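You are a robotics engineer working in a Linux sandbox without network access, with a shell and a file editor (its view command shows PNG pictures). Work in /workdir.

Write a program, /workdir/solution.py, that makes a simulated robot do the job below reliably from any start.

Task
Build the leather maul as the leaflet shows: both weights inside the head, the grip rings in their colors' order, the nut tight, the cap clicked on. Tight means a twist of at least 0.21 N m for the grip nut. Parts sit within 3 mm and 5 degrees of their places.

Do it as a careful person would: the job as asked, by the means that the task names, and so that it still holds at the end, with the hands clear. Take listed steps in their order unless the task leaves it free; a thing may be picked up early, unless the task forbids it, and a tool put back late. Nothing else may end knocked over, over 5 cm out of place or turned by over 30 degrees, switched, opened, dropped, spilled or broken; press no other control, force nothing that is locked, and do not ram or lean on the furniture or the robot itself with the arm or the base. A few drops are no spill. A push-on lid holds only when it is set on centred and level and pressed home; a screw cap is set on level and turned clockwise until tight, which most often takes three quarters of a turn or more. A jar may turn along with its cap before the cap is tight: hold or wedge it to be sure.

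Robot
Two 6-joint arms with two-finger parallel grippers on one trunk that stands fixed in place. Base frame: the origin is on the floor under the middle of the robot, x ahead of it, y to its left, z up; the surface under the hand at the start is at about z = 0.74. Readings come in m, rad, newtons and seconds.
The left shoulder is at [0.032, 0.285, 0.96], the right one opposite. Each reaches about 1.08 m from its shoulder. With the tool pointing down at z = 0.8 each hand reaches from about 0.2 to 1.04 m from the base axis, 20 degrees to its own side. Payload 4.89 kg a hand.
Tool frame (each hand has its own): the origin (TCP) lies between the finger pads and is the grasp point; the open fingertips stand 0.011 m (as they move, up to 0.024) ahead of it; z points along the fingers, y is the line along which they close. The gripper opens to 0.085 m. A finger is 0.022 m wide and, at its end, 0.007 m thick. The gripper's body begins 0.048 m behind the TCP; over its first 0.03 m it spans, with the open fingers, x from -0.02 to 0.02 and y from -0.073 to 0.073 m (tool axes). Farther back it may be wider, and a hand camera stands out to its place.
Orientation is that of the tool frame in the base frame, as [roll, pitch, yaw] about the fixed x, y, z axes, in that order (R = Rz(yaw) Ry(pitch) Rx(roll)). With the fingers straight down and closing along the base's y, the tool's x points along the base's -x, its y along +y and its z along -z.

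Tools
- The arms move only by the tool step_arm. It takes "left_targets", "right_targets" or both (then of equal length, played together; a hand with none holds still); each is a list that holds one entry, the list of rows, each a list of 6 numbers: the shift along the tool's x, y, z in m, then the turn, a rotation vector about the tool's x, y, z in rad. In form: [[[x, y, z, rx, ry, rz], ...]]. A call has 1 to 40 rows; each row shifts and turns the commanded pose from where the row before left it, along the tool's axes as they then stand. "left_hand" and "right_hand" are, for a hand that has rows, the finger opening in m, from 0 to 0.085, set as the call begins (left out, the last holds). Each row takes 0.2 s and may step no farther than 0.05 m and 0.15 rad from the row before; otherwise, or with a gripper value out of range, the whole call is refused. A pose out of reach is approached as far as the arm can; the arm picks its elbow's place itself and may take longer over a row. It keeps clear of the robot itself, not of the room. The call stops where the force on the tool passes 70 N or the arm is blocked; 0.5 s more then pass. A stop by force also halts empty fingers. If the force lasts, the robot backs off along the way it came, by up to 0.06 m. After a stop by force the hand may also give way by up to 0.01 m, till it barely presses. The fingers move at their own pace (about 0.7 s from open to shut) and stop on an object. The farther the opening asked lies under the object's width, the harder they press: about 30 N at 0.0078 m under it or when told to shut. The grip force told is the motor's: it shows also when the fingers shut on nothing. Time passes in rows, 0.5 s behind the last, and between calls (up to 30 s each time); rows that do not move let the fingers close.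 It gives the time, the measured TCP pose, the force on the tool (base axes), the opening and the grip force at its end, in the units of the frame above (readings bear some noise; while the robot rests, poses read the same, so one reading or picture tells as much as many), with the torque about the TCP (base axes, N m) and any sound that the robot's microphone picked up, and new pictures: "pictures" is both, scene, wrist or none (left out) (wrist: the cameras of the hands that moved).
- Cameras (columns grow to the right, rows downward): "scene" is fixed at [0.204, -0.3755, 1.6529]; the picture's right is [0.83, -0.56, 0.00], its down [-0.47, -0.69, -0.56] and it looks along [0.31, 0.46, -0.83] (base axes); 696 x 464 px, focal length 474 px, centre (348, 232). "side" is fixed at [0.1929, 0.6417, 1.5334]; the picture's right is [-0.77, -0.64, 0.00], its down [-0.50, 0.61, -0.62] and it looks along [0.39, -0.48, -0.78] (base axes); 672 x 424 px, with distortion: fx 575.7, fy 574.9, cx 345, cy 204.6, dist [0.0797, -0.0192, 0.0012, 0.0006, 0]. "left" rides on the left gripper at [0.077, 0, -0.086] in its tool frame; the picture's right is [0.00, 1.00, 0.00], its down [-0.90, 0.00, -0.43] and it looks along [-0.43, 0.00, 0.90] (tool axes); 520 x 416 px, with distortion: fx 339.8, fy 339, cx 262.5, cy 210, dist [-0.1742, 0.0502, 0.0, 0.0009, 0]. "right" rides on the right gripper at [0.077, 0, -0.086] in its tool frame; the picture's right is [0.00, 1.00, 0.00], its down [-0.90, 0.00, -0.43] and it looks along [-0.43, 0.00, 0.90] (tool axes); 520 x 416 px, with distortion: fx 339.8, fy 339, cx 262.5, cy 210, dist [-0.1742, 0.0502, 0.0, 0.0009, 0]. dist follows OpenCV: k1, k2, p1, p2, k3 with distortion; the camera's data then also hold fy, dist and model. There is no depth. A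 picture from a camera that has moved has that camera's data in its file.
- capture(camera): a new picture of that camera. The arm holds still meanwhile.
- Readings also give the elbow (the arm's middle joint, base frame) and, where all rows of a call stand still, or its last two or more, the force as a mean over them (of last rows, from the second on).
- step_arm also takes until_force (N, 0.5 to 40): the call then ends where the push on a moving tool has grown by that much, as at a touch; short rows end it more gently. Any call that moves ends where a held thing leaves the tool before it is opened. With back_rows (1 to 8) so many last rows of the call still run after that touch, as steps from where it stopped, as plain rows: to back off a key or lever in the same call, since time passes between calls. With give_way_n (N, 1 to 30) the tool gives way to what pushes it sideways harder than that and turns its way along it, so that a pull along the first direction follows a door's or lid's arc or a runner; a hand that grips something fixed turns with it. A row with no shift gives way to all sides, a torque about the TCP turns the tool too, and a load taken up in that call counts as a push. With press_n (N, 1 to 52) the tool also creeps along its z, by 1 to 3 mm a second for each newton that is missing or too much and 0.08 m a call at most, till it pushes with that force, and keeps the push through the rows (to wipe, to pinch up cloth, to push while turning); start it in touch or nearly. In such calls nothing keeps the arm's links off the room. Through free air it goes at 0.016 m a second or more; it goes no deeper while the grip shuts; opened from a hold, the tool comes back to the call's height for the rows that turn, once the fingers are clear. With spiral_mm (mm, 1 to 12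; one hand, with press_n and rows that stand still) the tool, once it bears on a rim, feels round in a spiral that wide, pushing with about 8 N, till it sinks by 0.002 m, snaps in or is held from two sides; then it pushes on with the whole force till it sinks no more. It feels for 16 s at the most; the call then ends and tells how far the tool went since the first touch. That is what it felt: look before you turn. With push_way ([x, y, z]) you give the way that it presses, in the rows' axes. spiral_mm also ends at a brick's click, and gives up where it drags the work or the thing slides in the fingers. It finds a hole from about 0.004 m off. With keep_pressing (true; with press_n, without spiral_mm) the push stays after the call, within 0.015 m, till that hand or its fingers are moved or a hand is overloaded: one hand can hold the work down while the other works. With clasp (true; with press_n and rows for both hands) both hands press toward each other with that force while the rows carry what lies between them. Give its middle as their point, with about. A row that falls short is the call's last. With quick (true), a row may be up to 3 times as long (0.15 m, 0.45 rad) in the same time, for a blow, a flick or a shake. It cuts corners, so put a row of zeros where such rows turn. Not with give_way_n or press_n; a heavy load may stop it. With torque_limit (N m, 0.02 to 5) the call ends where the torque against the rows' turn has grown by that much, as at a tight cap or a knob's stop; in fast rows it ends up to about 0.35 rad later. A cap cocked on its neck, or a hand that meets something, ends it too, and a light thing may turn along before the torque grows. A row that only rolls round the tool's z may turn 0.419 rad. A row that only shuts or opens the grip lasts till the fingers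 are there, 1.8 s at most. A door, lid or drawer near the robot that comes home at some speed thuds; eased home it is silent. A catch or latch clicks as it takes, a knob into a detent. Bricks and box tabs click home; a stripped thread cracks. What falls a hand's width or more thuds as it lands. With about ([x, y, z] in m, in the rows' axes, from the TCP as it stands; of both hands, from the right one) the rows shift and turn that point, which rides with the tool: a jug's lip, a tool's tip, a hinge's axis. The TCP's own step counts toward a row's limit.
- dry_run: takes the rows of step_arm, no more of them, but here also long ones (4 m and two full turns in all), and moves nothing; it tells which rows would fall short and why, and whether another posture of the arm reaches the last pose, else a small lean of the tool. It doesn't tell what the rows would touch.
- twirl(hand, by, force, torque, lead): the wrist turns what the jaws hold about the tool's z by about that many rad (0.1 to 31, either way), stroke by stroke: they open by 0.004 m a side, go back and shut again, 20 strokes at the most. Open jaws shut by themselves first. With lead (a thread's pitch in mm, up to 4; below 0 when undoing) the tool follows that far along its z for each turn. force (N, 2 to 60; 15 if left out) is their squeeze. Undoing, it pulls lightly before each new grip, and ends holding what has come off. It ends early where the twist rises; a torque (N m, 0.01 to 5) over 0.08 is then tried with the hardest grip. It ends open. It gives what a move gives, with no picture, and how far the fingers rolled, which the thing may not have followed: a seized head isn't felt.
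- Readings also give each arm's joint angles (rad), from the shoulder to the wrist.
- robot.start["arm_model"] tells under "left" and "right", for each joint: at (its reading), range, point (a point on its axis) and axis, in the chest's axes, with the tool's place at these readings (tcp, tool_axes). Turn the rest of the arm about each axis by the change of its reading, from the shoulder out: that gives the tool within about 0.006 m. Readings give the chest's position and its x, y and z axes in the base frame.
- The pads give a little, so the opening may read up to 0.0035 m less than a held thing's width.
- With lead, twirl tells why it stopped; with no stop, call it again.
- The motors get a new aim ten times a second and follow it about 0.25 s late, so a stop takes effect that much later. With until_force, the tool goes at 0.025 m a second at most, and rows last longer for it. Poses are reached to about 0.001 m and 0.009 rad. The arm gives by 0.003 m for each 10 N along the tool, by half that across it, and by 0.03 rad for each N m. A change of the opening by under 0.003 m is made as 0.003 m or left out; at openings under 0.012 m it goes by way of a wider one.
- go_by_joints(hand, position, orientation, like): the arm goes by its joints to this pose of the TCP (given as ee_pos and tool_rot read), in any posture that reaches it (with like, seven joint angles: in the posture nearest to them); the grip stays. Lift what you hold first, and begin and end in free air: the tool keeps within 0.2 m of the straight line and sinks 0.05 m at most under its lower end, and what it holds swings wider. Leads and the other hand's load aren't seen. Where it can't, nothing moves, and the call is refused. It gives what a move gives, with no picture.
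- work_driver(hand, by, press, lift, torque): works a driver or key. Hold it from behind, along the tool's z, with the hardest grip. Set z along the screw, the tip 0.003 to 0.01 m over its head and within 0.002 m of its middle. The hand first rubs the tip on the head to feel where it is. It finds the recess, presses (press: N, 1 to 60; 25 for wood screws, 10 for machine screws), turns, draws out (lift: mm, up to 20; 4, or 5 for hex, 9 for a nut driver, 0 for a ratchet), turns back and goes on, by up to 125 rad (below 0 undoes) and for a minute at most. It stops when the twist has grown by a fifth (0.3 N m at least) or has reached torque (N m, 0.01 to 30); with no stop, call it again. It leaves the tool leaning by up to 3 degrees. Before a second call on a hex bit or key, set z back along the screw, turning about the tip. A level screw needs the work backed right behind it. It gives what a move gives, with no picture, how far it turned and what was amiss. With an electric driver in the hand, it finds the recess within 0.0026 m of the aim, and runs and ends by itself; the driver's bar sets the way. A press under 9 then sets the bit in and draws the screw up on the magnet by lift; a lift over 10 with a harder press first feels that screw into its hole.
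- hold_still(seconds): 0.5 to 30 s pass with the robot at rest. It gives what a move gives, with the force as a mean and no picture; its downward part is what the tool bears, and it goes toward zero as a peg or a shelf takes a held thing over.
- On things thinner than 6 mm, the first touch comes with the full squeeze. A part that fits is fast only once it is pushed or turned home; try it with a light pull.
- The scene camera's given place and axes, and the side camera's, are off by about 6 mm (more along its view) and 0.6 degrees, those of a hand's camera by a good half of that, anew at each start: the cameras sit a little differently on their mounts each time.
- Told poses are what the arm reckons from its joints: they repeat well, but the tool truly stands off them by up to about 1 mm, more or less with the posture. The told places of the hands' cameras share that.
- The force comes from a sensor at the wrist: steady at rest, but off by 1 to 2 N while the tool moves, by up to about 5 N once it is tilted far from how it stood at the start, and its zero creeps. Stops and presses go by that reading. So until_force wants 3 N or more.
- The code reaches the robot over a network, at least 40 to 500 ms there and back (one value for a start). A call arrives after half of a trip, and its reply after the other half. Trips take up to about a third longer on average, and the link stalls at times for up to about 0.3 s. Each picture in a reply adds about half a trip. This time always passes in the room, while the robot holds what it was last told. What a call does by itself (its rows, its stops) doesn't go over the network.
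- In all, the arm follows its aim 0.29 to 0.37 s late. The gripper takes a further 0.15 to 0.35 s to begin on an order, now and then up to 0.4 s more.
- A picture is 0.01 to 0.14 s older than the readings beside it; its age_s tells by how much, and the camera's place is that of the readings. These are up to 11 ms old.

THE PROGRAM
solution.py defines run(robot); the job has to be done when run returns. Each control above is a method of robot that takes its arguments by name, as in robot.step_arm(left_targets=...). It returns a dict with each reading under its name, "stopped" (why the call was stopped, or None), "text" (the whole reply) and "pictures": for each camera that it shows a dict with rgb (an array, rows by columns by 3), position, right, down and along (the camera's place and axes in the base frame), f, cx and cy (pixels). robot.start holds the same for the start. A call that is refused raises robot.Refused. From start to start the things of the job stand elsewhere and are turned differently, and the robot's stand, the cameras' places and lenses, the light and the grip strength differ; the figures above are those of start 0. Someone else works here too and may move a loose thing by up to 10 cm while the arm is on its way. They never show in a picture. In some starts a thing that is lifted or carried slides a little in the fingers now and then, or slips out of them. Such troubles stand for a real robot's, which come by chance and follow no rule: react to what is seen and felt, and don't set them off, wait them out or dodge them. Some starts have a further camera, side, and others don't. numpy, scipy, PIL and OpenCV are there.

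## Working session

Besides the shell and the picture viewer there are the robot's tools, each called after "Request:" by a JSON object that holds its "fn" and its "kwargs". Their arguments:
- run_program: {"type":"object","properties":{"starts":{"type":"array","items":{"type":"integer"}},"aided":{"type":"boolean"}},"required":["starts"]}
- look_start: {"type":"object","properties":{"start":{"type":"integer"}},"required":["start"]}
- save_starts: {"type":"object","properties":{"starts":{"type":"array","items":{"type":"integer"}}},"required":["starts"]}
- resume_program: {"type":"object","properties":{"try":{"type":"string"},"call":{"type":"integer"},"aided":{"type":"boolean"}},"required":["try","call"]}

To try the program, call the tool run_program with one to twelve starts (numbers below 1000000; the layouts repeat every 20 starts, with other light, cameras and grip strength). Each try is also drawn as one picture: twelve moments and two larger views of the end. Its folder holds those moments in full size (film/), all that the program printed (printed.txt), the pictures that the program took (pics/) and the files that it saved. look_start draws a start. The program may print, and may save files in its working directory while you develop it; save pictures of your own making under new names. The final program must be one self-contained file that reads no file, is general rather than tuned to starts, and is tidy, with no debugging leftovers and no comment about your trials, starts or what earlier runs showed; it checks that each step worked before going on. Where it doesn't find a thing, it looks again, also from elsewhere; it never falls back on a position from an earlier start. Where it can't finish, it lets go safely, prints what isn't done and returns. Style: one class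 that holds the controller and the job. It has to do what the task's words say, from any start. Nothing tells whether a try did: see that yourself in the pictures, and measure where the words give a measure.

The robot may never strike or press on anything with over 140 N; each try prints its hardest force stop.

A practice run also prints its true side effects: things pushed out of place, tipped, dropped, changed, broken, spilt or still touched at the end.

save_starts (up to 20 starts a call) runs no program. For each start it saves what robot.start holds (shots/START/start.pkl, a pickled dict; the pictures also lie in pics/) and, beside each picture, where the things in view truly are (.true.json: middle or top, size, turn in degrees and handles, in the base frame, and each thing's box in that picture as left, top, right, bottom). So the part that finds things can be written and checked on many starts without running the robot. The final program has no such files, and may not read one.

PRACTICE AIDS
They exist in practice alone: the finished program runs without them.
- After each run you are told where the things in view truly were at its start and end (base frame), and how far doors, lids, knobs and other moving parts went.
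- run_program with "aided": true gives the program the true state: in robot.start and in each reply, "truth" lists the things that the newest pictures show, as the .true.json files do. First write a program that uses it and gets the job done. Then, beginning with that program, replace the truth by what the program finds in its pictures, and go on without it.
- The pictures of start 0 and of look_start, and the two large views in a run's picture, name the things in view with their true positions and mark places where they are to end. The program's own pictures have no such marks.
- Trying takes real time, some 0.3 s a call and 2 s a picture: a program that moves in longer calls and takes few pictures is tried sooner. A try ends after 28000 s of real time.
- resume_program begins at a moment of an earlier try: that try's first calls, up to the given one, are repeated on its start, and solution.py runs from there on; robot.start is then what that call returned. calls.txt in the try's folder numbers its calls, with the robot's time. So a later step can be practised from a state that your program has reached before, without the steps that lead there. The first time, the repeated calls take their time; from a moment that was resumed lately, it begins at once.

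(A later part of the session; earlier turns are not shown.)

```bash
cd /workdir; cat dev/p5_plan.py dev/p6_job.py
```

```text
    # -------------------------------------------------------------- planning

    @staticmethod
    def width(kind):
        """How wide a kind is where the fingers take it."""
        return 2 * (ROD_RADIUS if kind == "core" else RADIUS[kind])

    def facing(self, part, axes):
        """A part with its top toward a hand, if it has no way up of its own."""
        if part.kind in ONE_WAY_UP or part.axis @ axes[:, 2] < 0:
            return part
        return self.part(part.kind, part.base + HEIGHT[part.kind] * part.axis, -part.axis)

    def grasp(self, part, yaw, lean):
        """The pose that takes a part by its side, the pads just clear of its underside and of the ground."""
        if abs(part.axis[2]) < 0.99:
            yaw += (np.arctan2(part.axis[1], part.axis[0]) - yaw + np.pi / 2) % np.pi - np.pi / 2
        pose = np.r_[0.0, 0.0, 0.0, yaw, lean]
        axes, width = self.axes(pose), self.width(part.kind)
        part = self.facing(part, axes)
        height = np.abs(part.axis @ axes) @ [0.011, 0.0, 0.008] + GRIP_HEIGHT.get(part.kind, 0.002)
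        pose[:3] = part.base + height * part.axis - (self.reach(width) - 0.008) * axes[:, 2]
        return self.shifted(pose, max(0.0, 0.0015 - self.pad_height(pose, width + PLAY)) * UP)

    def as_held(self, part, place, axes):
        """How a part lies in a tool that has shut on it."""
        held = self.in_tool(self.facing(part, axes), place, axes)
        held.base[1] = held.axis[1] = 0.0
        held.axis /= np.linalg.norm(held.axis)
        return held

    def grasps(self, hand, part, leans):
        """The poses with room to take a part, the handiest first."""
        obstacles, opening, found = self.obstacles(part), self.width(part.kind) + PLAY, []
        yaws = YAWS
        if abs(part.axis[2]) < 0.99:
            yaws = np.arctan2(part.axis[1], part.axis[0]) + np.pi * np.arange(-2, 3)
        own = self.part_points(part)
        for rank, lean in enumerate(np.radians(leans)):
            for yaw in yaws[np.abs(yaws) < 3.8]:
                pose = self.grasp(part, yaw, lean)
                around = np.vstack([obstacles, own[np.linalg.norm(own[:, :3] - pose[:3], axis=1) > 0.06]])
                room = self.gap(hand, pose, opening, around)
                if room >= MIN_GAP:
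                    turning = abs(yaw - 0.5 * self.pose(hand)[3])
                    found.append((0.45 * rank + 0.1 * turning - 60 * min(room, 0.016), pose))
        return [pose for _, pose in sorted(found, key=lambda option: option[0])]

    def plan_pick(self, part, leans, placing):
        """A hand, and its way to a grasp after which placing finds a way on; None if there is none."""
        between = part.base if self.core is None else (2 * part.base + self.core.base) / 3
        for hand in self.hands_for(between):
            self.park(self.other(hand))
            obstacles, hopeless = self.obstacles(part), Counter()
            for pose in self.grasps(hand, part, leans):
                held = self.as_held(part, pose[:3], self.axes(pose))
                slant = round(self.upright_lean(held), 1)
                if hopeless[slant] < 2:
                    found = self.route(hand, pose, self.width(part.kind) + PLAY, obstacles)
                    if found and placing(hand, held, obstacles, (pose, found[1])):
                        return hand, found[0]
                    hopeless[slant] += bool(found)
        return None

    @staticmethod
    def upright_lean(held):
        """The hand's lean at which a held part stands upright."""
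        return np.arctan2(held.axis[0], -held.axis[2])

    def holding(self, held, base, yaw):
        """The pose that holds a part upright with its base at a place."""
        pose = np.r_[0.0, 0.0, 0.0, yaw, self.upright_lean(held)]
        return self.shifted(pose, base - self.axes(pose) @ held.base)

    def look_pose(self, hand, held, yaw):
        """The pose over the rod's tip, just so far aside that the camera sees the maul past the held part."""
        pose = self.holding(held, np.zeros(3), 0.0)
        x, _, z = pose[:3] + self.axes(pose) @ self.eye[hand]
        slope = min((-RADIUS[held.kind] - x) / (z - height) for height in (0.0, HEIGHT[held.kind]))
        aside = max(0.0, 0.012 - x - slope * (z + 0.03), 0.025 - x - slope * (z + 0.03 + HEIGHT["core"]))
        return self.holding(held, self.on_rod(HEIGHT["core"] + 0.03) + aside * np.r_[np.cos(yaw), np.sin(yaw), 0], yaw)

    def plan_thread(self, hand, held, obstacles, start):
        """The way to the look pose and the height at which to let a part go on the rod; None if there is none."""
        seat, opening, options = self.seat(self.built), self.width(held.kind) + PLAY, []
        for yaw in YAWS:
            for height in np.arange(seat, min(seat + MAX_SLIDE + 0.001, max(0.18, seat + 0.001)), 0.008):
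                room = self.gap(hand, self.holding(held, self.on_rod(height), yaw), opening, obstacles)
                if room > 0.0025:
                    turning = abs(yaw - 0.7 * start[0][3])
                    options.append((round(height - seat, 2) * 100 + turning, yaw, height))
                    break
        for _, yaw, height in sorted(options):
            look = self.look_pose(hand, held, yaw)
            found = self.route(hand, look, opening, obstacles, self.part_points(held), start)
            down = [self.holding(held, self.on_rod(z), yaw) for z in (HEIGHT["core"] + 0.03, height)]
            if found and self.way_gap(hand, down, opening, obstacles, start=(look, found[1]))[0] > 0.002:
                return found[0], height
        return None

    def plan_set_down(self, hand, held, obstacles, start):
        """The way to a pose that sets a held part on a free spot, upright or else on its side; or None."""
        lean, opening = self.upright_lean(held), self.width(held.kind) + PLAY
        if abs(lean) > np.radians(110) and held.kind != "core":
            lean -= np.sign(lean) * np.pi / 2
        load, tries = self.part_points(held), 0
        away_from = self.in_base(held, start[0][:3], self.axes(start[0])).base
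        for spot in self.free_spots(RADIUS[held.kind], away_from)[:6]:
            for yaw in sorted(YAWS[::2], key=lambda angle: abs(angle - 0.7 * start[0][3])):
                pose = np.r_[0.0, 0.0, 0.0, yaw, lean]
                axes = self.axes(pose)
                pose[:3] = spot - np.r_[(axes @ self.middle(held))[:2], np.min(load[:, :3] @ axes[2])]
                if self.pad_height(pose, opening) > 0 and self.gap(hand, pose, opening, obstacles, load=load) > MIN_GAP:
                    found = self.route(hand, pose, opening, obstacles, load, start)
                    if found:
                        return found[0]
        return None

    def plan_hold(self):
        """The hand that turns the nut, its pose at the nut, and the other one's way to the maul's foot."""
        obstacles, foot = self.obstacles(), self.part("collar", self.core.base)
        for turner in self.hands_for(self.core.base):
            holder = self.other(turner)
            self.park(turner)
            pose = self.shifted(self.grasp(self.seated(self.built - 1), 0.0, 0.0), 0.002 * UP)
            joints = self.way_gap(turner, [self.at_height(pose, self.safe_height()), pose], 0.04, obstacles)[1]
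            if joints is None:
                continue
            sweep = np.vstack([self.arm_balls(turner, pose, joints), np.r_[pose[:3] + 0.1 * UP, 0.11]])
            for yaw in sorted(YAWS, key=lambda angle: abs(angle - SIDE[holder] * np.radians(110))):
                hold = self.grasp(foot, yaw, np.radians(58))
                hold[:3] += (self.reach(self.width("collar")) - self.reach(2 * RADIUS["core"])) * self.axes(hold)[:, 2]
                back = self.shifted(hold, 0.07 * np.r_[np.cos(yaw), np.sin(yaw), 0.3])
                found = self.route(holder, back, HOLD_OPENING, obstacles)
                if found and self.way_gap(holder, [hold], HOLD_OPENING, np.vstack([obstacles, sweep]),
                                          start=(back, found[1]))[0] > 0.004:
                    return turner, pose, [*found[0], hold]
        return None

    # -------------------------------------------------------------- handling

    def here(self, hand):
        return self.pose(hand), self.joints(hand)

    def go(self, hand, way, opening=None):
        """Moves through free air, all the way and with what the hand holds."""
        stopped = self.move(hand, way, opening)
        self.check_hold(hand)
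        if stopped:
            raise Trouble(f"the {hand} hand was stopped on its way")

    def check_hold(self, hand):
        """Makes sure that a hand still has its part."""
        held = self.held.get(hand)
        if held is not None and self.opening(hand) < self.width(held.kind) - 0.005:
            del self.held[hand]
            self.lost_near = self.pose(hand)[:3]
            raise Trouble(f"the {held.kind} slipped out of the fingers")

    def pick(self, part, hand, way):
        """Takes a loose part, looking at it from just above and again between the fingers."""
        pose, width = way[-1], self.width(part.kind)
        opening = width + (0.035 if part.kind == "core" else PLAY)
        self.go(hand, [*way[:-1], self.shifted(pose, 0.06 * UP)], opening)
        for clearance in (0.03, 0.0):
            view = self.look(hand)
            if not self.review(view, part):
                raise Trouble(f"the {part.kind} is no longer where it was")
            self.calibrate(hand)
            seen = self.polish([view], part, self.bodies(part), span=0.002)
            pose = self.grasp(seen, *pose[3:])
            if self.feel(hand, [self.shifted(pose, clearance * UP), pose], force=8):
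                self.lost_near = part.base
                raise Trouble(f"the fingers met something beside the {part.kind}")
        self.set_opening(hand, 0.0)
        self.forget(part)
        if abs(self.opening(hand) - width + 0.0007) > 0.0035:
            self.set_opening(hand, max(opening, self.opening(hand) + 0.006))
            self.lost_near = part.base
            raise Trouble(f"the fingers did not shut on the {part.kind}")
        self.held[hand] = self.as_held(seen, *self.tool(hand))

    def release(self, hand):
        """Opens the fingers just clear of the held part; gives back the part where it then is."""
        part = self.in_base(self.held.pop(hand), *self.tool(hand))
        self.set_opening(hand, self.width(part.kind) + PLAY)
        return part

    def set_down(self, hand):
        """Puts a held part on a free spot of the board, or else straight down."""
        way = self.plan_set_down(hand, self.held[hand], self.obstacles(), self.here(hand))
        if way:
            self.go(hand, [*way[:-1], self.shifted(way[-1], 0.015 * UP)])
        self.feel(hand, [self.at_height(self.pose(hand), way[-1][2] - 0.004 if way else TABLE_HEIGHT)])
        self.check_hold(hand)
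        part = self.release(hand)
        axis = UP if part.axis[2] > 0.7 else np.r_[part.axis[:2], 0.0] / np.hypot(*part.axis[:2])
        self.enter(self.settled(part.kind, self.middle(part), axis))
        self.rise(hand)

    def relocate(self, parts):
        """Moves the first of some parts that can be taken to a free spot, and stands it up there."""
        for part in parts:
            leans = (0, 15, 30, -15, 45) if part.axis[2] > 0.99 else (20, 0, 35, -20, -35, 45, -45, 55)
            plan = self.plan_pick(part, leans, self.plan_set_down)
            if plan:
                self.pick(part, *plan)
                self.set_down(plan[0])
                return
        self.forget(parts[0])
        self.lost_near = parts[0].base
        raise Trouble(f"no hand can take the {parts[0].kind}")

    def let_go(self):
        """Puts down what the hands hold and takes them up."""
        for hand in HANDS:
            if hand in self.held:
                try:
                    self.set_down(hand)
                except Trouble:
                    self.held.pop(hand, None)
            self.rise(hand)

    # --------------------------------------------------------------- the job

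    def aim(self, hand):
        """Takes the held part over the rod's tip and measures both; gives the yaw and the height to let go at."""
        for _ in range(3):
            plan = self.plan_thread(hand, self.held[hand], self.obstacles(), self.here(hand))
            if plan is None:
                break
            self.go(hand, plan[0])
            view, stood = self.look(hand), self.core.base
            self.check_hold(hand)
            held, score = self.fit_held(view, self.held[hand])
            if score < 0.3:
                raise Trouble(f"the {held.kind} lies askew in the fingers")
            self.held[hand] = held
            if not self.fit_maul(view, [self.in_base(held, *view.tool)]):
                self.set_down(hand)
                self.find_maul()
                break
            if np.linalg.norm(self.core.base - stood) < 0.008:
                return plan[0][-1], plan[1]
        raise Trouble(f"the {ORDER[self.built]} could not be brought to the rod")

    def lower(self, hand, yaw, height, aside=0.0):
        """Lowers the held part along the rod toward a height; gives the height at which it met something, or None."""
        held, off = self.held[hand], aside * np.r_[np.cos(yaw), np.sin(yaw), 0.0]
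        heights = [HEIGHT["core"] + 0.005, height - (0.004 if height < self.seat(self.built) + 0.001 else 0.0)]
        poses = [self.holding(held, self.on_rod(z) + off, yaw) for z in heights]
        met = self.feel(hand, [pose for pose in poses if pose[2] < self.pose(hand)[2]])
        self.check_hold(hand)
        return self.in_base(held, *self.tool(hand)).base[2] - self.core.base[2] if met else None

    def rod_in_sight(self, hand):
        """Whether the maul is still under the hand that has lowered a part onto it."""
        view = self.look(hand)
        others = [self.in_base(self.held[hand], *view.tool)]
        parts = self.slide(view, self.maul(), self.grid(AHEAD, LEFT, 0.003, 0.0005), others)
        return self.score(view, parts, others) > 0.25

    def thread(self, hand):
        """Puts the held part on the rod, as far down as the hand can take it; gives the look pose."""
        kind = self.held[hand].kind
        for tries, aside in enumerate((0.0, 0.0, 0.001, -0.001, 0.0)):
            look, height = self.aim(hand)
            self.go(hand, [self.holding(self.held[hand], self.on_rod(HEIGHT["core"] + z), look[3])
                           for z in (0.03, 0.012)])
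            met = self.lower(hand, look[3], height, aside)
            if met is None:
                if self.rod_in_sight(hand):
                    return look
            elif met < max(height + 0.004, HEIGHT["core"] - (0.015 if tries else 0.1)):
                return look
        raise Trouble(f"the {kind} does not go on the rod")

    def seat_part(self, hand, look):
        """Lets the threaded part go and sees that it reaches its seat; takes it further down if it hangs."""
        kind, seat = ORDER[self.built], self.seat(self.built)
        for _ in range(3):
            self.release(hand)
            self.rise(hand)
            self.go(hand, [look])
            view = self.look(hand)
            self.fit_maul(view, more=1)
            height, score = self.height_on_rod(view, kind, seat - 0.004, HEIGHT["core"] + 0.002)
            if score < 0.3:
                self.lost_near = self.core.base
                raise Trouble(f"the {kind} is not to be seen on the rod")
            if height < seat + 0.007 or score < 0.5:
                return
            part = self.part(kind, self.on_rod(height))
            pose = self.grasp(part, *look[3:])
            self.go(hand, [self.at_height(pose, max(look[2], pose[2] + 0.03))])
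            self.feel(hand, [pose], force=8)
            self.set_opening(hand, 0.0)
            self.held[hand] = self.as_held(part, *self.tool(hand))
            self.lower(hand, look[3], max(seat, height - 0.03))
        raise Trouble(f"the {kind} hangs on the rod above its seat")

    def click_on(self, hand):
        """Presses the held cap home on the rod's tip, till it snaps or holds against a light pull."""
        for force in (16, 24, 32):
            self.command(hand, np.zeros((6, 6)), press_n=force)
            if "snap" in self.state["text"] or "click" in self.state["text"]:
                return
        if not self.feel(hand, [self.shifted(self.pose(hand), 0.006 * UP)]):
            raise Trouble("the cap does not click on")
        self.command(hand, np.zeros((6, 6)), press_n=16)

    def add_next(self):
        """One go at the next part; tells whether it is on, or only something was made ready for that."""
        kind = ORDER[self.built]
        if self.core.axis[2] < 0.99:
            self.relocate([self.core])
            return False
        parts = sorted((part for part in self.parts if part.kind == kind), key=lambda part: -part.axis[2])
        leans = (53,) if kind in HEAVY else (0,) if kind == "cap" else (0, 15, -15, 53, 30)
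        for part in parts:
            plan = part.axis[2] > 0.99 and self.plan_pick(part, leans, self.plan_thread)
            if plan:
                self.pick(part, *plan)
                look = self.thread(plan[0])
                if kind == "cap":
                    self.click_on(plan[0])
                self.seat_part(plan[0], look)
                self.built += 1
                return True
        beside = [part for part in self.parts if np.linalg.norm(part.base - parts[0].base) < 0.09]
        self.relocate(parts + sorted(beside, key=lambda part: np.linalg.norm(part.base - parts[0].base))[1:])
        return False

    def tighten(self):
        """Screws the nut down and tight while the other hand holds the maul by its foot."""
        plan = self.plan_hold()
        if plan is None:
            raise Trouble("the hands can't both get at the maul")
        turner, pose, way = plan
        holder = self.other(turner)
        self.go(holder, way[:-1], HOLD_OPENING)
        try:
            if self.feel(holder, way[-1:], force=6):
                raise Trouble("the hand that is to hold the maul met something")
            self.set_opening(holder, 0.0)
            if abs(self.opening(holder) - 2 * RADIUS["core"]) > 0.004:
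                raise Trouble("the fingers did not shut on the maul's foot")
            self.screw(turner, pose)
        finally:
            self.rise(turner)
            self.park(turner)
            self.set_opening(holder, HOLD_OPENING)
            self.move(holder, way[-2:-1])
        return True

    def screw(self, hand, pose):
        """Turns the nut till the twist has risen to NUT_TORQUE with the nut down on the pommel disc."""
        nut, opening = self.built - 1, self.width("nut") + 0.012
        self.go(hand, [self.at_height(pose, self.safe_height())], opening)
        view = self.look(hand)
        if not self.fit_maul(view):
            raise Trouble("the maul is not to be seen under the hand")
        pose = self.shifted(self.grasp(self.seated(nut), 0.0, 0.0), -self.screwed * UP)
        if self.feel(hand, [self.shifted(pose, 0.03 * UP), pose], force=6):
            raise Trouble("the fingers met something beside the nut")
        for _ in range(6):
            self.state = self.robot.twirl(hand=hand, by=12.5, force=15, torque=NUT_TORQUE, lead=THREAD_LEAD_MM)
            self.screwed += self.state["fingers rolled"] / (2 * np.pi) * THREAD_LEAD_MM / 1000
            if "rose to the torque" in self.state["text"] and self.screwed > 0.006:
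                self.tight = True
                return
        raise Trouble("the nut does not come tight")

    def insist(self, step):
        """Repeats a step till it is done, with a search and free hands after whatever goes wrong."""
        reason = f"the {ORDER[min(self.built, len(ORDER) - 1)]} could not be made ready"
        for _ in range(ATTEMPTS):
            if self.lost_near is not None or self.needed():
                self.search()
            if self.needed():
                raise Trouble(f"the {self.needed()} is not to be found")
            try:
                if step():
                    return
            except (Trouble, self.robot.Refused) as trouble:
                reason = str(trouble)
                self.let_go()
        raise Trouble(reason)

    def needed(self):
        """What the next step needs and whose place isn't known, or None."""
        if self.core is None:
            return "core"
        return None if any(part.kind == ORDER[self.built] for part in self.parts) else ORDER[self.built]

    def build(self):
        """Does the whole job; where it can't, it lets go and says what is left."""
        try:
            self.survey()
            while self.built < len(ORDER):
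                if ORDER[self.built] == "cap":
                    self.insist(self.tighten)
                self.insist(self.add_next)
        except (Trouble, self.robot.Refused) as trouble:
            self.let_go()
            left = [*ORDER[self.built:], *([] if self.tight else ["tightening the nut"])]
            print(f"Not finished: {trouble}. Still to do: {', '.join(left)}.")
        for hand in HANDS:
            self.park(hand)


def run(robot):
    MaulBuilder(robot).build()
```

```bash
cd /workdir; cat dev/p2_vision.py
```

```text
    # -------------------------------------------------------------- pictures

    def view_of(self, picture, hand=None):
        """A picture with its camera's data and the maps that matching needs."""
        image = cv2.GaussianBlur(np.asarray(picture["rgb"], np.float32), (0, 0), 0.7)
        logs = np.log(image + 25.0)
        du, dv = (cv2.Sobel(logs, cv2.CV_32F, *order, scale=0.125) for order in ((1, 0), (0, 1)))
        uu, vv, uv = (np.sum(a * b, axis=2) for a, b in ((du, du), (dv, dv), (du, dv)))
        around = cv2.GaussianBlur(uu + vv, (0, 0), 2.0)
        floor = 0.3 * around + 4 * np.median(around) + 0.0004
        view = SimpleNamespace(
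            hand=hand, image=image, place=np.array(picture["position"], float),
            axes=np.array([picture["right"], picture["down"], picture["along"]], float).T,
            focus=np.array([picture["f"], picture.get("fy", picture["f"])]),
            centre=np.array([picture["cx"], picture["cy"]]), dist=np.array(picture.get("dist", np.zeros(5))),
            edges=np.dstack([uu - vv, 2 * uv]) / (uu + vv + floor)[..., None],
            free=np.ones(image.shape[:2], np.uint8))
        if hand is not None:
            view.tool = self.tool(hand)
            view.place = view.tool[0] + view.tool[1] @ self.eye[hand]
            self.mask_fingers(view)
        view.edges *= view.free[..., None]
        tints = self.tints(image)
        view.board = ((np.abs(tints[..., 2] - tints[..., 1] - 0.17) < 0.17) & (tints[..., 1] < 0.03)
                      & (tints[..., 0] > 4.0) & (view.free > 0))
        if view.board.mean() > 0.03:
            self.board_tint[hand] = np.median(tints[view.board], axis=0)
        view.tint, view.peaks = self.board_tint.get(hand, np.median(tints, axis=(0, 1))), {}
        return view

    @staticmethod
    def tints(colours):
        """Colours as logs of green, of red over green and of blue over green."""
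        red, green, blue = np.moveaxis(np.log(colours + 8.0), -1, 0)
        return np.stack([green, red - green, blue - green], axis=-1)

    def mask_fingers(self, view):
        """Marks the pixels that the hand's own fingers hide."""
        place, axes = view.tool
        low, high = (corner[:6] for corner in self.hand_boxes(self.opening(view.hand)))
        share = np.array(list(np.ndindex(4, 4, 4))) / 3
        for a, b in zip(low, high):
            pixels = self.project(view, (a + share * (b - a)) @ axes.T + place)
            cv2.fillConvexPoly(view.free, cv2.convexHull(np.clip(pixels, -2000, 2000).astype(np.int32)), 0)
        margin = 5 if view.hand in self.mount else 25
        view.free = cv2.erode(view.free, np.ones((margin, margin), np.uint8))

    def camera(self, view):
        """A view's place and axes, set right by what is known of the camera's mount."""
        if view.hand not in self.mount:
            return view.place, view.axes
        shift, turn = self.mount[view.hand]
        return view.place + view.axes @ shift, view.axes @ turn

    def project(self, view, points):
        """The pixels at which points show."""
        place, axes = self.camera(view)
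        local = (points - place) @ axes
        depth = np.maximum(local[..., 2], 0.01)
        x, y = (np.minimum(np.maximum(local[..., i] / depth, -2.0), 2.0) for i in (0, 1))
        k1, k2, p1, p2, k3 = view.dist
        square = x * x + y * y
        scale = 1 + square * (k1 + square * (k2 + square * k3)) + 2 * (p2 * x + p1 * y)
        return np.stack([x * scale + p2 * square, y * scale + p1 * square], axis=-1) * view.focus + view.centre

    def unproject(self, view, pixels, z):
        """The points at a height that show at pixels."""
        lens = np.array([[view.focus[0], 0, view.centre[0]], [0, view.focus[1], view.centre[1]], [0, 0, 1]])
        flat = cv2.undistortPoints(np.array(pixels, float).reshape(-1, 1, 2), lens, view.dist)[:, 0]
        place, axes = self.camera(view)
        rays = np.c_[flat, np.ones(len(flat))] @ axes.T
        return place + rays * ((z - place[2]) / np.minimum(rays[:, 2], -1e-3))[:, None]

    @staticmethod
    def sample(image, pixels):
        """An image's values at pixels; zero outside it."""
        flat = pixels.reshape(-1, 2)
        maps = np.zeros((len(flat) // 256 + 1, 256, 2), np.float32)
        maps.reshape(-1, 2)[:len(flat)] = flat
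        values = cv2.remap(image, maps, None, cv2.INTER_LINEAR, borderMode=cv2.BORDER_CONSTANT)
        return values.reshape(-1, *image.shape[2:])[:len(flat)].reshape(*pixels.shape[:-1], *image.shape[2:])

    # -------------------------------------------------------------- outlines

    @staticmethod
    def part(kind, base, axis=UP):
        return SimpleNamespace(kind=kind, base=np.array(base, float), axis=np.array(axis, float))

    @staticmethod
    def middle(part):
        """The middle of a part; for the core, of its foot."""
        return part.base + part.axis * (FOOT_HEIGHT if part.kind == "core" else HEIGHT[part.kind]) / 2

    @staticmethod
    @cache
    def samples(kind, spacing):
        """Samples along a kind's rims and along its section, some mm apart, each as columns."""
        section = np.array(SECTIONS[kind]) / 1000
        steps = np.diff(section, axis=0)
        lengths = np.linalg.norm(steps, axis=1)
        ways = steps / lengths[:, None]
        rims, flanks = [], []
        for i, (r, h) in enumerate(section):
            count = int(2000 * np.pi * r / spacing) + 6
            sides = np.r_[ways[max(i - 1, 0)], ways[min(i, len(ways) - 1)]]
            rims += [(r, h, np.cos(angle), np.sin(angle), *sides, CREASES[kind].get(i, 0.0))
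                     for angle in (np.arange(count) + 0.5) * 2 * np.pi / count]
        for corner, way, length in zip(section, ways, lengths):
            count = int(1000 * length / spacing) if abs(way[1]) > 0.1 else 0
            flanks += [(*(corner + way * length * (i + 0.5) / count), *way, side)
                       for i in range(count) for side in (-1, 1)]
        return np.array(rims).T, np.array(flanks).T

    def contour(self, eye, part, spacing):
        """Points, tangents and weights along a part's rims and flanks as seen from a place."""
        height = (eye - part.base) @ part.axis
        toward = eye - part.base - height * part.axis
        distance = np.linalg.norm(toward) + 1e-12
        u = toward / distance if distance > 1e-6 else self.across(part.axis)[0]
        frame = np.array([u, np.cross(part.axis, u), part.axis])
        rims, flanks = self.samples(part.kind, spacing)
        r, h, cos, sin, dr, dh, next_dr, next_dh, crease = rims
        before = (distance * cos - r) * dh > (height - h) * dr
        after = (distance * cos - r) * next_dh > (height - h) * next_dr
        rims = np.array([r * cos, r * sin, h, -sin, cos, 0 * h, np.where(before & after, crease, before | after)])
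        r, h, dr, dh, side = flanks
        cos = (r + (height - h) * dr / dh) / distance
        sin = side * np.sqrt(np.maximum(1 - cos ** 2, 0.0))
        flanks = np.array([r * cos, r * sin, h, dr * cos, dr * sin, dh, np.abs(cos) < 0.98])
        rows = np.hstack([rims, flanks]).T
        rows = rows[rows[:, 6] > 0]
        return part.base + rows[:, :3] @ frame, rows[:, 3:6] @ frame, rows[:, 6]

    @staticmethod
    def hidden(eye, points, part, margin):
        """Which points lie behind a part, taken thicker by a margin, as seen from a place."""
        along = (points - part.base) @ part.axis
        rise = (eye - points) @ part.axis + 1e-12
        start = points - part.base - np.outer(along, part.axis)
        run = eye - points - np.outer(rise, part.axis)
        nearest = -np.sum(start * run, axis=1) / (np.sum(run * run, axis=1) + 1e-12)
        solids = [(RADIUS[part.kind], 0.0, HEIGHT[part.kind])]
        if part.kind == "core":
            solids = [(RADIUS["core"], 0.0, FOOT_HEIGHT), (ROD_RADIUS, FOOT_HEIGHT, 0.19)]
        behind = np.zeros(len(points), bool)
        for radius, low, high in solids:
            ends = (np.array([[low - margin], [high + margin]]) - along) / rise
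            first, last = np.maximum(ends.min(axis=0), 0.0), np.minimum(ends.max(axis=0), 1.0)
            closest = start + run * np.clip(nearest, first, last)[:, None]
            behind |= (first < last) & (np.linalg.norm(closest, axis=1) < radius + margin)
        return behind

    def outline(self, view, parts, others=()):
        """The edges of parts that a view can show: points, pixels, normals, weights and the share in sight."""
        eye = self.camera(view)[0]
        pieces, whole = [], 0.0
        for part in parts:
            spacing = np.clip(np.round(4000 * np.linalg.norm(eye - self.middle(part)) / view.focus[0]) / 2, 0.5, 3)
            points, tangents, weights = self.contour(eye, part, spacing)
            keep = np.ones(len(points), bool)
            for body in parts:
                if body is not part or part.kind == "core":
                    keep &= ~self.hidden(eye, points, body, -0.0006)
            whole += weights[keep].sum()
            sight = (part.base - eye) / np.linalg.norm(part.base - eye)
            for body in others:
                aside = body.base - eye - sight * ((body.base - eye) @ sight)
                if aside @ aside < (HEIGHT[body.kind] + HEIGHT[part.kind] + 0.06) ** 2:
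                    keep &= ~self.hidden(eye, points, body, 0.001)
            pieces.append(np.c_[points, tangents, weights][keep])
        pieces = np.vstack(pieces)
        pixels = self.project(view, pieces[:, :3])
        keep = self.sample(view.free, pixels + 3) * self.sample(view.free, pixels - 3) > 0
        pieces = pieces[keep]
        outline = self.traced(view, pieces[:, :3], pieces[:, 3:6], pieces[:, 6])
        outline.share = outline.weights.sum() / max(whole, 1e-9)
        return outline

    def traced(self, view, points, tangents, weights):
        """An outline in a view; its pattern is what the view's edges hold along it where it fits."""
        pixels = self.project(view, points)
        du, dv = (self.project(view, points + 1e-4 * tangents) - pixels).T
        nu, nv = np.array([dv, -du]) / (np.hypot(du, dv) + 1e-12)
        pattern = np.c_[nu * nu - nv * nv, 2 * nu * nv] * (weights / (weights.sum() + 1e-9))[:, None]
        return SimpleNamespace(points=points, pixels=pixels, normals=np.c_[nu, nv], weights=weights, pattern=pattern)

    def agreement(self, view, outline, pixels):
        """How well edges run along an outline laid at pixels (one set or many), from 0 to about 0.8."""
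        return np.einsum("...ij,ij->...", self.sample(view.edges, pixels), outline.pattern)

    def edge_offsets(self, view, outline, span):
        """How far along its normal the picture's edge lies from each point of an outline, and how clear it is."""
        offsets = np.arange(-span - 1, span + 1.01, 0.5)
        pixels = outline.pixels[:, None] + offsets[:, None] * outline.normals[:, None]
        colours = self.sample(view.image, pixels)
        slopes = np.linalg.norm(colours[:, 2:] - colours[:, :-2], axis=2)
        left, mid, right = slopes[:, :-2], slopes[:, 1:-1], slopes[:, 2:]
        peaks = (mid >= left) & (mid > right)
        best = np.argmax(peaks * mid * np.exp(-(offsets[2:-2] / span) ** 2), axis=1)
        left, mid, right, found = (np.take_along_axis(a, best[:, None], 1)[:, 0] for a in (left, mid, right, peaks))
        fine = 0.25 * (left - right) / np.minimum(left - 2 * mid + right, -1e-6)
        clear = mid ** 2 / (mid ** 2 + (3.0 + 0.03 * colours.mean(axis=(1, 2))) ** 2)
        return offsets[2:-2][best] + fine * found, found * clear

    def moved(self, parts, twist, pivot):
        """Parts shifted and turned about a pivot by a twist (shift, rotation vector)."""
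        turn = Rotation.from_rotvec(twist[3:]).as_matrix()
        return [self.part(p.kind, pivot + twist[:3] + turn @ (p.base - pivot), turn @ p.axis) for p in parts]

    def refine(self, views, parts, freedoms, others=(), spans=(3, 2, 1.5, 1.5)):
        """Parts moved as one onto the edges in views; freedoms are the twists that they may be off by."""
        pivot, freedoms = self.middle(parts[0]), np.array(freedoms, float)
        amounts, now = np.zeros(len(freedoms)), parts
        for span in spans:
            normal, push = np.eye(len(freedoms)), -amounts
            for view in views:
                outline = self.outline(view, now, others)
                if len(outline.points) < 8:
                    continue
                offsets, clear = self.edge_offsets(view, outline, span)
                motions = freedoms[:, None, :3] + np.cross(freedoms[:, None, 3:], outline.points - pivot)
                slides = (self.project(view, outline.points + 0.01 * motions) - outline.pixels) / 0.01
                rates = np.sum(slides * outline.normals, axis=2)
                weights = outline.weights * clear / (1 + (2.5 * offsets / span) ** 2)
                normal, push = normal + (rates * weights) @ rates.T, push + rates @ (weights * offsets)
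            amounts = amounts + np.linalg.solve(normal, push)
            now = self.moved(parts, amounts @ freedoms, pivot)
        return now

    def slide(self, view, parts, shifts, others=()):
        """Parts shifted by the one of many shifts that lays them best on a view's edges."""
        outline = self.outline(view, parts, others)
        scores = self.agreement(view, outline, self.project(view, outline.points + shifts[:, None]))
        return self.moved(parts, np.r_[shifts[np.argmax(scores)], 0, 0, 0], np.zeros(3))

    @staticmethod
    def grid(first, second, span, step):
        """Shifts within a span in the plane of two directions."""
        steps = np.arange(-span, span + step / 2, step)
        return (steps[:, None, None] * first + steps[:, None] * second).reshape(-1, 3)

    def colour_fit(self, view, part):
        """How well the colour that a view shows where a part lies suits its kind, from 0 to 1."""
        eye, middle = self.camera(view)[0], self.middle(part)
        toward = (eye - middle) / np.linalg.norm(eye - middle)
        rise = toward @ part.axis
        angles = np.linspace(0, 2 * np.pi, 16, endpoint=False)[:, None]
        if abs(rise) > 0.5:
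            u, v = self.across(part.axis)
            points = (middle + np.sign(rise) * (middle - part.base)
                      + 0.7 * RADIUS[part.kind] * (np.cos(angles) * u + np.sin(angles) * v))
        else:
            outward = (toward - rise * part.axis) / np.sqrt(1 - rise ** 2)
            points = middle + RADIUS[part.kind] * outward + 0.6 * np.cos(angles) * (middle - part.base)
        tint = np.median(self.tints(self.sample(view.image, self.project(view, points))), axis=0) - view.tint
        off = (tint - np.clip(tint, *COLOURS[part.kind])) / [0.4, 0.13, 0.13]
        return np.exp(-0.5 * off @ off * (1.0 if part.axis[2] > 0.95 else 0.3))

    def rating(self, views, part, others=()):
        """How well a part's outline and colour fit the views that show it; None if none does."""
        ratings, weights = [], []
        for view in views:
            outline = self.outline(view, [part], others)
            if outline.share > (0.3 if part.kind == "core" else 0.6):
                colour = self.colour_fit(view, part) if outline.share > 0.8 else 0.9
                ratings.append(self.agreement(view, outline, outline.pixels) * (0.4 + 0.6 * colour))
                weights.append(outline.share ** 4)
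        return np.average(ratings, weights=weights) if ratings else None
```

```bash
cd /workdir; cat dev/p3_find.py dev/p4_look.py
```

```text
    # --------------------------------------------------------- finding things

    def find_board(self, views):
        """Lays the board's outline round the largest patch of its colour."""
        step, corner = 0.002, np.array([0.2, -0.8])
        cells = np.moveaxis(np.mgrid[0:500, 0:800], 0, -1) * step + corner
        points = np.dstack([cells, np.full(cells.shape[:2], self.board.top)])
        votes = np.zeros(cells.shape[:2], np.float32)
        for view in views:
            votes += self.sample((2.0 * view.board - view.free).astype(np.float32), self.project(view, points))
        labels, count = ndimage.label(ndimage.binary_opening(votes > 0, iterations=3))
        sizes = np.bincount(labels.ravel(), minlength=2)[1:]
        if sizes.max() * step ** 2 < 0.03:
            raise Trouble("the board is not to be seen")
        patch = cells[labels == np.argmax(sizes) + 1]
        angle = np.radians((cv2.minAreaRect(patch.astype(np.float32))[2] + 45) % 90 - 45)
        axes = np.array([[np.cos(angle), -np.sin(angle)], [np.sin(angle), np.cos(angle)]])
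        low, high = np.percentile(patch @ axes, [0.5, 99.5], axis=0)
        self.board.centre, self.board.axes, self.board.half = axes @ (low + high) / 2, axes, (high - low) / 1.98

    def settled(self, kind, place, axis):
        """A part with its middle over a place, resting on the board or the table."""
        height = self.ground(place)
        if kind == "core" and abs(axis[2]) < 0.5:
            level = np.r_[axis[:2] / np.linalg.norm(axis[:2]), 0.0]
            fall = height + RADIUS[kind] - self.ground(place + HEIGHT[kind] * level) - 0.003
            axis = Rotation.from_rotvec(np.cross(UP, level) * fall / HEIGHT[kind]).apply(level)
        elif 0.3 < axis[2] < 0.99:
            height = self.board.top - BOARD_THICKNESS
        half = self.middle(self.part(kind, np.zeros(3), axis))
        height = height + abs(half[2]) + RADIUS[kind] * np.hypot(*axis[:2])
        return self.part(kind, np.r_[place[:2], height] - half, axis)

    def odd_axes(self, kind, place):
        """The ways that a part may lie at a place other than upright: on its side, or leaning on the board."""
        count = 36 if kind == "core" else 24
        angles = np.arange(count if kind in ONE_WAY_UP else count // 2) * 2 * np.pi / count
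        axes = [np.array([np.cos(angle), np.sin(angle), 0.0]) for angle in angles]
        if kind == "core":
            return axes
        if kind in ONE_WAY_UP:
            axes.append(-UP)
        local = (place[:2] - self.board.centre) @ self.board.axes
        for i in np.flatnonzero(np.abs(np.abs(local) - self.board.half) < 0.07):
            outward = np.r_[self.board.axes[:, i] * np.sign(local[i]), 0.0]
            axes += [np.cos(tilt) * UP + np.sin(tilt) * outward for tilt in np.radians([20, 32, 44, 58])]
        return axes

    def peaks(self, view, kind, odd):
        """Where in a view the outline of a kind fits best, upright or not: (score, pixel, axis) each."""
        key = (SECTIONS[kind], odd)
        if key in view.peaks:
            return view.peaks[key]
        eye, found, rim = self.camera(view)[0], [], 2 * TILE
        edges = np.pad(np.moveaxis(view.edges, 2, 0), ((0, 0), (rim, rim + TILE), (rim, rim + TILE)))
        windows = sliding_window_view(edges, (TILE, TILE), axis=(1, 2))
        corners = np.mgrid[0:view.free.shape[1]:TILE, 0:view.free.shape[0]:TILE].reshape(2, -1).T
        for corner, place in zip(corners, self.unproject(view, corners + TILE / 2, self.board.top + 0.01)):
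            plain = np.hypot(*windows[:, corner[1] + rim, corner[0] + rim]).max() < 0.6
            if plain or self.board_margin(place) < -0.3 or self.behind(place) > 0.06:
                continue
            for axis in self.odd_axes(kind, place) if odd else [UP]:
                part = self.settled(kind, place, axis)
                middle = self.middle(part)
                part.base += (middle[2] - eye[2]) / (place[2] - eye[2]) * (place - eye) + eye - middle
                points, tangents, weights = self.contour(eye, part, 3.0)
                near = (points - part.base) @ part.axis < (0.061 if odd or kind != "core" else 0.02)
                outline = self.traced(view, points[near], tangents[near], weights[near])
                u, v = np.clip(np.round(outline.pixels - TILE / 2 - corner).astype(int), -rim, rim - 1).T
                scores = np.tensordot(outline.pattern.T.astype(np.float32),
                                      windows[:, corner[1] + rim + v, corner[0] + rim + u])
                for _ in range(1 if odd else 2):
                    _, score, _, pixel = cv2.minMaxLoc(scores)
                    found.append((score, corner + pixel, axis))
                    cv2.circle(scores, pixel, 15, 0.0, -1)
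        view.peaks[key] = sorted((peak for peak in found if peak[0] > 0.3), key=lambda peak: -peak[0])[:60]
        return view.peaks[key]

    def guesses(self, view, kind, odd, known=()):
        """The likeliest parts of a kind in one view, away from known ones, as (rating, part)."""
        found = []
        for score, pixel, axis in self.peaks(view, kind, odd):
            part = self.settled(kind, self.unproject(view, pixel, self.board.top + 0.01)[0], axis)
            for _ in range(2):
                part = self.settled(kind, self.unproject(view, pixel, self.middle(part)[2])[0], axis)
            if self.behind(part.base) < 0.03 and not any(self.overlap(part, other) for other in known):
                found.append((score * (0.4 + 0.6 * self.colour_fit(view, part)), part))
        found.sort(key=lambda guess: -guess[0])
        return [guess for guess in found[:6] if guess[0] > 0.28]

    def overlap(self, one, other):
        """Whether two parts would have to be in the same place."""
        apart = np.linalg.norm((self.middle(one) - self.middle(other))[:2])
        return apart < 0.55 * (RADIUS[one.kind] + RADIUS[other.kind])

    def polish(self, views, part, others=(), span=0.005):
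        """A loose part laid onto the edges in views, within what its way of resting allows."""
        shares = [self.outline(view, [part], others).share for view in views]
        if max(shares) < 0.3:
            return part
        best = views[int(np.argmax(np.round(shares, 1) + 1e-3 * np.arange(len(views))))]
        views = [view for view, share in zip(views, shares) if share > 0.3]
        freedoms = [np.r_[0.003 * way, 0, 0, 0] for way in (AHEAD, LEFT)]
        if part.kind == "core" and part.axis[2] < 0.5:
            turned = [self.moved([part], np.r_[0, 0, 0, angle * UP], self.middle(part))[0]
                      for angle in np.radians(np.arange(-8, 8.1, 0.5))]
            part = max(turned, key=lambda core: self.rating(views, core, others) or 0.0)
        if abs(part.axis[2]) < 0.99:
            hinge = np.cross(UP, part.axis) / np.hypot(*part.axis[:2])
            leaning = part.axis[2] > 0.3
            freedoms += [np.r_[0, 0, 0, 0.1 * UP], np.r_[0, 0, 0, (0.1 if leaning else 0.01) * hinge],
                         np.r_[(0.001 if leaning else 0.0003) * UP, 0, 0, 0]]
        parts = self.slide(best, [part], self.grid(AHEAD, LEFT, span, 0.001), others)
        return self.refine(views, parts, freedoms, others)[0]

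    def take_stock(self, views, wanted):
        """Finds wanted kinds in views, upright ones first; gives back the kinds that it did not find."""
        wanted = list(wanted)
        for odd, enough in ((False, 0.58), (True, LIKELY)):
            known, rated = self.bodies(), []
            for kind in sorted(set(wanted)):
                guesses = [guess for view in views for way in {False, odd}
                           for guess in self.guesses(view, kind, way, known)]
                tried = []
                for _, part in sorted(guesses, key=lambda guess: -guess[0]):
                    if len(tried) < 10 and not any(np.linalg.norm(part.base - other.base) < 0.006
                                                   and part.axis @ other.axis > 0.99 for other in tried):
                        tried.append(part)
                        part = self.polish(views, part, known)
                        rated.append((self.rating(views, part, known) or 0.0, part))
            for rating, part in sorted(rated, key=lambda pair: -pair[0]):
                doubtful = not odd and abs(self.board_margin(part.base)) < 0.008
                if (rating > enough and not doubtful and part.kind in wanted
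                        and not any(self.overlap(part, other) for other in self.bodies())):
                    part.rating = rating
                    wanted.remove(part.kind)
                    self.enter(part)
        return wanted

    def enter(self, part):
        if part.kind == "core":
            self.core = part
        else:
            self.parts.append(part)

    def bodies(self, but=None):
        """All parts whose places are known, but one."""
        return [part for part in (*self.parts, *self.maul()) if part is not but]

    def maul(self, more=0):
        """The core and the parts on it, with so many more of the next ones."""
        if self.core is None:
            return []
        return [self.core, *(self.seated(index) for index in range(self.built + more))]

    def seat(self, index):
        """How high over the core's underside the part with this index in the order belongs."""
        if ORDER[index] == "cap":
            return HEIGHT["core"] - CAP_DEPTH
        if ORDER[index] == "nut" and not self.tight:
            return THREAD_TOP
        below = [kind for kind in ORDER[:index] if kind != "weight" or index < 2]
        return FOOT_HEIGHT + sum(HEIGHT[kind] for kind in below)

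    def seated(self, index):
        return self.part(ORDER[index], self.on_rod(self.seat(index)))

    def in_tool(self, part, place, axes):
        """A part as it lies in a tool's frame."""
        return self.part(part.kind, (part.base - place) @ axes, part.axis @ axes)

    def in_base(self, held, place, axes):
        """Where a held part is when the tool has this place and these axes."""
        return self.part(held.kind, place + axes @ held.base, axes @ held.axis)

    def fit_held(self, view, held):
        """How a held part lies between the pads by a view, and how well it fits there."""
        x, y, z = view.tool[1].T
        freedoms = [np.r_[0.002 * x, 0, 0, 0], np.r_[0.0005 * y, 0, 0, 0], np.r_[0.002 * z, 0, 0, 0],
                    np.r_[0, 0, 0, 0.02 * y]]
        part, fits = self.in_base(held, *view.tool), []
        for turn, span, doubt in ((0.0, 0.0, 0.0), (0.0, 0.009, 0.04), (-0.2, 0.006, 0.2), (0.2, 0.006, 0.2)):
            guess = self.moved([part], np.r_[0, 0, 0, turn * y], self.middle(part))
            if span:
                guess = self.slide(view, guess, self.grid(x, z, span, 0.0006))
            guess = self.refine([view], guess, freedoms, spans=(4, 3, 2, 2, 1.5))
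            fits.append((self.score(view, guess) - doubt, guess[0]))
        score, part = max(fits, key=lambda fit: fit[0])
        return self.in_tool(part, *view.tool), score

    def fit_maul(self, view, others=(), more=0):
        """Lays the maul onto a view's edges, where it stood or round about; tells whether it is there."""
        others = [*self.parts, *others]
        for span, step, enough in ((0.004, 0.001, 0.35), (0.12, 0.0025, 0.45)):
            parts = self.slide(view, self.maul(more), self.grid(AHEAD, LEFT, span, step), others)
            parts = self.refine([view], parts, [np.r_[0.002 * way, 0, 0, 0] for way in (AHEAD, LEFT)], others)
            if self.score(view, parts, others) > enough:
                self.core.base = parts[0].base
                return True
        return False

    def score(self, view, parts, others=()):
        """How well a view's edges agree with parts where they are; 0 if too little of them is in sight."""
        outline = self.outline(view, parts, others)
        return self.agreement(view, outline, outline.pixels) if outline.share > 0.15 else 0.0

    def height_on_rod(self, view, kind, low, high):
        """The height on the rod, between two, at which a view shows a part's top best, and how well."""
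        outline = self.outline(view, [self.part(kind, self.on_rod(low))], [self.core])
        top = outline.points[:, 2] > self.on_rod(low + 0.6 * HEIGHT[kind])[2]
        outline.pattern *= top[:, None] * outline.weights.sum() / (outline.weights[top].sum() + 1e-9)
        rises = np.arange(0.0, high - low, 0.0004)
        scores = self.agreement(view, outline, self.project(view, outline.points + rises[:, None, None] * UP))
        return low + rises[np.argmax(scores)], scores.max()

    def on_rod(self, height):
        return self.core.base + height * self.core.axis

    # ----------------------------------------------------------- calibration

    def note_sighting(self, view, part, seen):
        """Notes where a view shows the top of a part that stands on the board."""
        if seen.axis[2] > 0.999 and seen.kind != "core" and self.board_margin(seen.base) > 0.008:
            pixel = self.project(view, seen.base + HEIGHT[seen.kind] * UP)
            self.sightings.append(SimpleNamespace(view=view, part=part, pixel=pixel))

    def first_sightings(self, views):
        """Notes the plainly upright parts in each view, and which of them are the same."""
        same = []
        for view in views:
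            rated = []
            for kind in sorted(set(ORDER)):
                for _, part in self.guesses(view, kind, False)[:3]:
                    part = self.polish([view], part)
                    if self.outline(view, [part]).share > 0.9:
                        rated.append((self.rating([view], part), part))
            taken = []
            for rating, part in sorted(rated, key=lambda pair: -pair[0]):
                if rating > 0.55 and not any(self.overlap(part, other) for other in taken):
                    taken.append(part)
                    same.append(next((other for other in same if other.kind == part.kind
                                      and self.overlap(part, other)), part))
                    self.note_sighting(view, same[-1], part)

    def calibrate(self, hand):
        """Finds how a hand's camera sits on its mount: all its sightings of a part have to meet."""
        groups = {}
        for sighting in self.sightings:
            if sighting.view.hand == hand:
                groups.setdefault(id(sighting.view), []).append(sighting)
        sightings = [sighting for group in groups.values() for sighting in group]
        same = np.array([[one.part is other.part for other in sightings] for one in sightings], float)
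        heights = [np.array([self.board.top + HEIGHT[one.part.kind] for one in group]) for group in groups.values()]
        noise = np.array([0.0001 + 0.0006 * (one.view.place[2] - self.board.top) for one in sightings])

        def misses(values):
            self.mount[hand] = (0.004 * values[:3], Rotation.from_rotvec(0.007 * values[3:]).as_matrix())
            if not sightings:
                return values
            places = np.vstack([self.unproject(group[0].view, [one.pixel for one in group], z)[:, :2]
                                for group, z in zip(groups.values(), heights)])
            means = (same / noise ** 2) @ places / (same @ noise ** -2)[:, None]
            return np.r_[((places - means) / noise[:, None]).ravel(), values]

        start = least_squares(misses, np.zeros(6), loss="soft_l1", diff_step=None).x
        misses(least_squares(misses, start, loss="cauchy", f_scale=2.0).x)

    # --------------------------------------------------------- looking round

    def look(self, hand):
        """A new view from a hand's camera."""
        self.command(hand, np.zeros((1, 6)), pictures="wrist")
        return self.view_of(self.state["pictures"][hand], hand)

    def on_board(self, ahead, left):
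        """The point of the board's plane that lies so far from its middle."""
        return np.r_[self.board.centre + self.board.axes @ [ahead, left], self.board.top]

    def hands_for(self, place):
        """Both hands, the one on a place's side of the board first."""
        return HANDS if place[1] > self.board.centre[1] else HANDS[::-1]

    def look_round(self, outlooks):
        """Views from over places, each given with the hand's yaw in degrees."""
        views = []
        for place, yaw in outlooks:
            hand = self.hands_for(place)[0]
            self.park(self.other(hand))
            for share in (1.0, 0.9, 0.8):
                pose = np.r_[share * place[:2], self.board.top + 0.3, np.radians([yaw, 15])]
                found = self.route(hand, pose, MAX_OPENING, self.obstacles())
                if found and not self.move(hand, found[0], MAX_OPENING):
                    views.append(self.look(hand))
                    break
        return views

    def board_outlooks(self):
        length = self.board.half[1]
        return [(self.on_board(ahead, side * share * length), side * yaw) for side in (1, -1)
                for ahead, share, yaw in ((0.0, 0.25, -80), (-0.02, 0.6, 0), (0.0, 0.75, 80))]

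    def table_outlooks(self):
        depth, length = self.board.half
        return [(self.on_board(ahead, side * left), side * yaw) for side in (-1, 1)
                for ahead, left, yaw in ((0.0, length + 0.15, -80), (-depth - 0.08, length, -40),
                                         (-depth - 0.1, 0.1, 0))]

    def survey(self):
        """Finds the board, how the hands' cameras sit, and the parts."""
        try:
            self.find_board([self.view_of(picture, name if name in HANDS else None)
                             for name, picture in self.robot.start["pictures"].items()])
        except Trouble:
            self.board.centre, self.board.axes, self.board.half = np.array([0.7, 0.0]), np.eye(2), np.array([0.2, 0.5])
            self.find_board(self.look_round(self.board_outlooks()))
        views = self.look_round(self.board_outlooks())
        self.first_sightings(views)
        self.map_out(views)
        self.feel_board()
        self.map_out(views)

    def map_out(self, views):
        """Works out the cameras' mounts, the board's outline and the parts' places anew from views."""
        for hand in HANDS:
            self.calibrate(hand)
        self.find_board(views)
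        self.core, self.parts = None, []
        self.take_stock(views, self.missing())
        for sighting in self.sightings:
            sighting.part = next((part for part in self.parts if part.kind == sighting.part.kind
                                  and self.overlap(part, sighting.part)), sighting.part)

    def feel_board(self):
        """Measures the board's height with a light touch of the fingertips."""
        for spot in self.free_spots(0.02)[:4]:
            hand = self.hands_for(spot)[0]
            self.park(self.other(hand))
            pose = np.r_[spot + 0.06 * UP, 0.0, 0.0]
            found = self.route(hand, pose, 0.02, self.obstacles())
            if found and not self.move(hand, found[0], 0.02):
                touched = self.move(hand, [self.shifted(pose, -0.07 * UP)], step=0.003, until_force=4)
                top = self.pose(hand)[2] - self.reach(self.opening(hand))
                self.move(hand, [pose])
                if touched and top < self.board.top + 0.005:
                    self.board.top = top
                    return

    def free_spots(self, radius, away_from=None):
        """Places on the board for a thing of a radius, the roomiest and handiest first."""
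        depth, length = self.board.half - radius - 0.015
        spots = np.array([self.on_board(ahead, left) for ahead in np.arange(-depth, depth - 0.03, 0.01)
                          for left in np.arange(-length, length, 0.01)])
        room = np.full(len(spots), 0.08)
        for body in self.bodies():
            points = self.part_points(body)
            tall = 0.08 if points[:, 2].max() > self.board.top + 0.1 else 0.0
            room = np.minimum(room, cdist(spots[:, :2], points[:, :2]).min(axis=1) - radius - tall)
        merit = room - 0.1 * np.linalg.norm(spots - self.on_board(-0.05, 0.0), axis=1)
        chosen = [] if away_from is None else [away_from]
        for index in np.argsort(-merit):
            if room[index] > 0.015 and all(np.linalg.norm(spots[index] - spot) > 0.05 for spot in chosen):
                chosen.append(spots[index])
        return chosen[away_from is not None:]

    def missing(self):
        """The kinds that are still needed and whose places aren't known."""
        wanted = Counter(ORDER[self.built:]) - Counter(part.kind for part in self.parts)
        return [*wanted.elements(), *(["core"] if self.core is None else [])]

    def forget(self, part):
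        self.parts = [other for other in self.parts if other is not part]
        if part is self.core:
            self.core = None

    def review(self, view, target=None):
        """Sets right the loose parts that a view shows and forgets those that are gone; tells if target is there."""
        there = True
        for part in [*self.parts, *([self.core] if target is self.core is not None else [])]:
            others, eye = self.bodies(part), self.camera(view)[0]
            steep = np.linalg.norm((eye - part.base)[:2]) < 1.2 * (eye - part.base)[2]
            if part is not target and not (steep and self.outline(view, [part], others).share > 0.9):
                continue
            seen = self.polish([view], part, others)
            rating = self.rating([view], seen, others)
            if rating is None:
                continue
            if rating > (0.45 if part is not target else 0.3):
                self.note_sighting(view, part, seen)
                part.base, part.axis = seen.base, seen.axis
            elif rating < 0.2 or part is target:
                self.forget(part)
                self.lost_near, there = part.base, there and part is not target
        return there

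    def search(self):
        """Looks for what is missing: near where it was last, over the board, then over the table round it."""
        rounds = [self.board_outlooks(), self.table_outlooks()]
        if self.lost_near is not None:
            rounds.insert(0, [(self.lost_near, -50), (self.lost_near, 50)])
        views = []
        for outlooks in rounds:
            for view in self.look_round(outlooks):
                self.review(view)
                views.append(view)
            if not self.take_stock(views, self.missing()):
                break
        self.lost_near = None

    def find_maul(self):
        """Makes sure of where the maul stands, looking from over its last place."""
        for yaw in (-50, 50, 0):
            if any(self.fit_maul(view) for view in self.look_round([(self.core.base - 0.12 * AHEAD, yaw)])):
                return
        if self.built:
            raise Trouble("the maul no longer stands where it stood")
        self.lost_near, self.core = self.core.base, None
```

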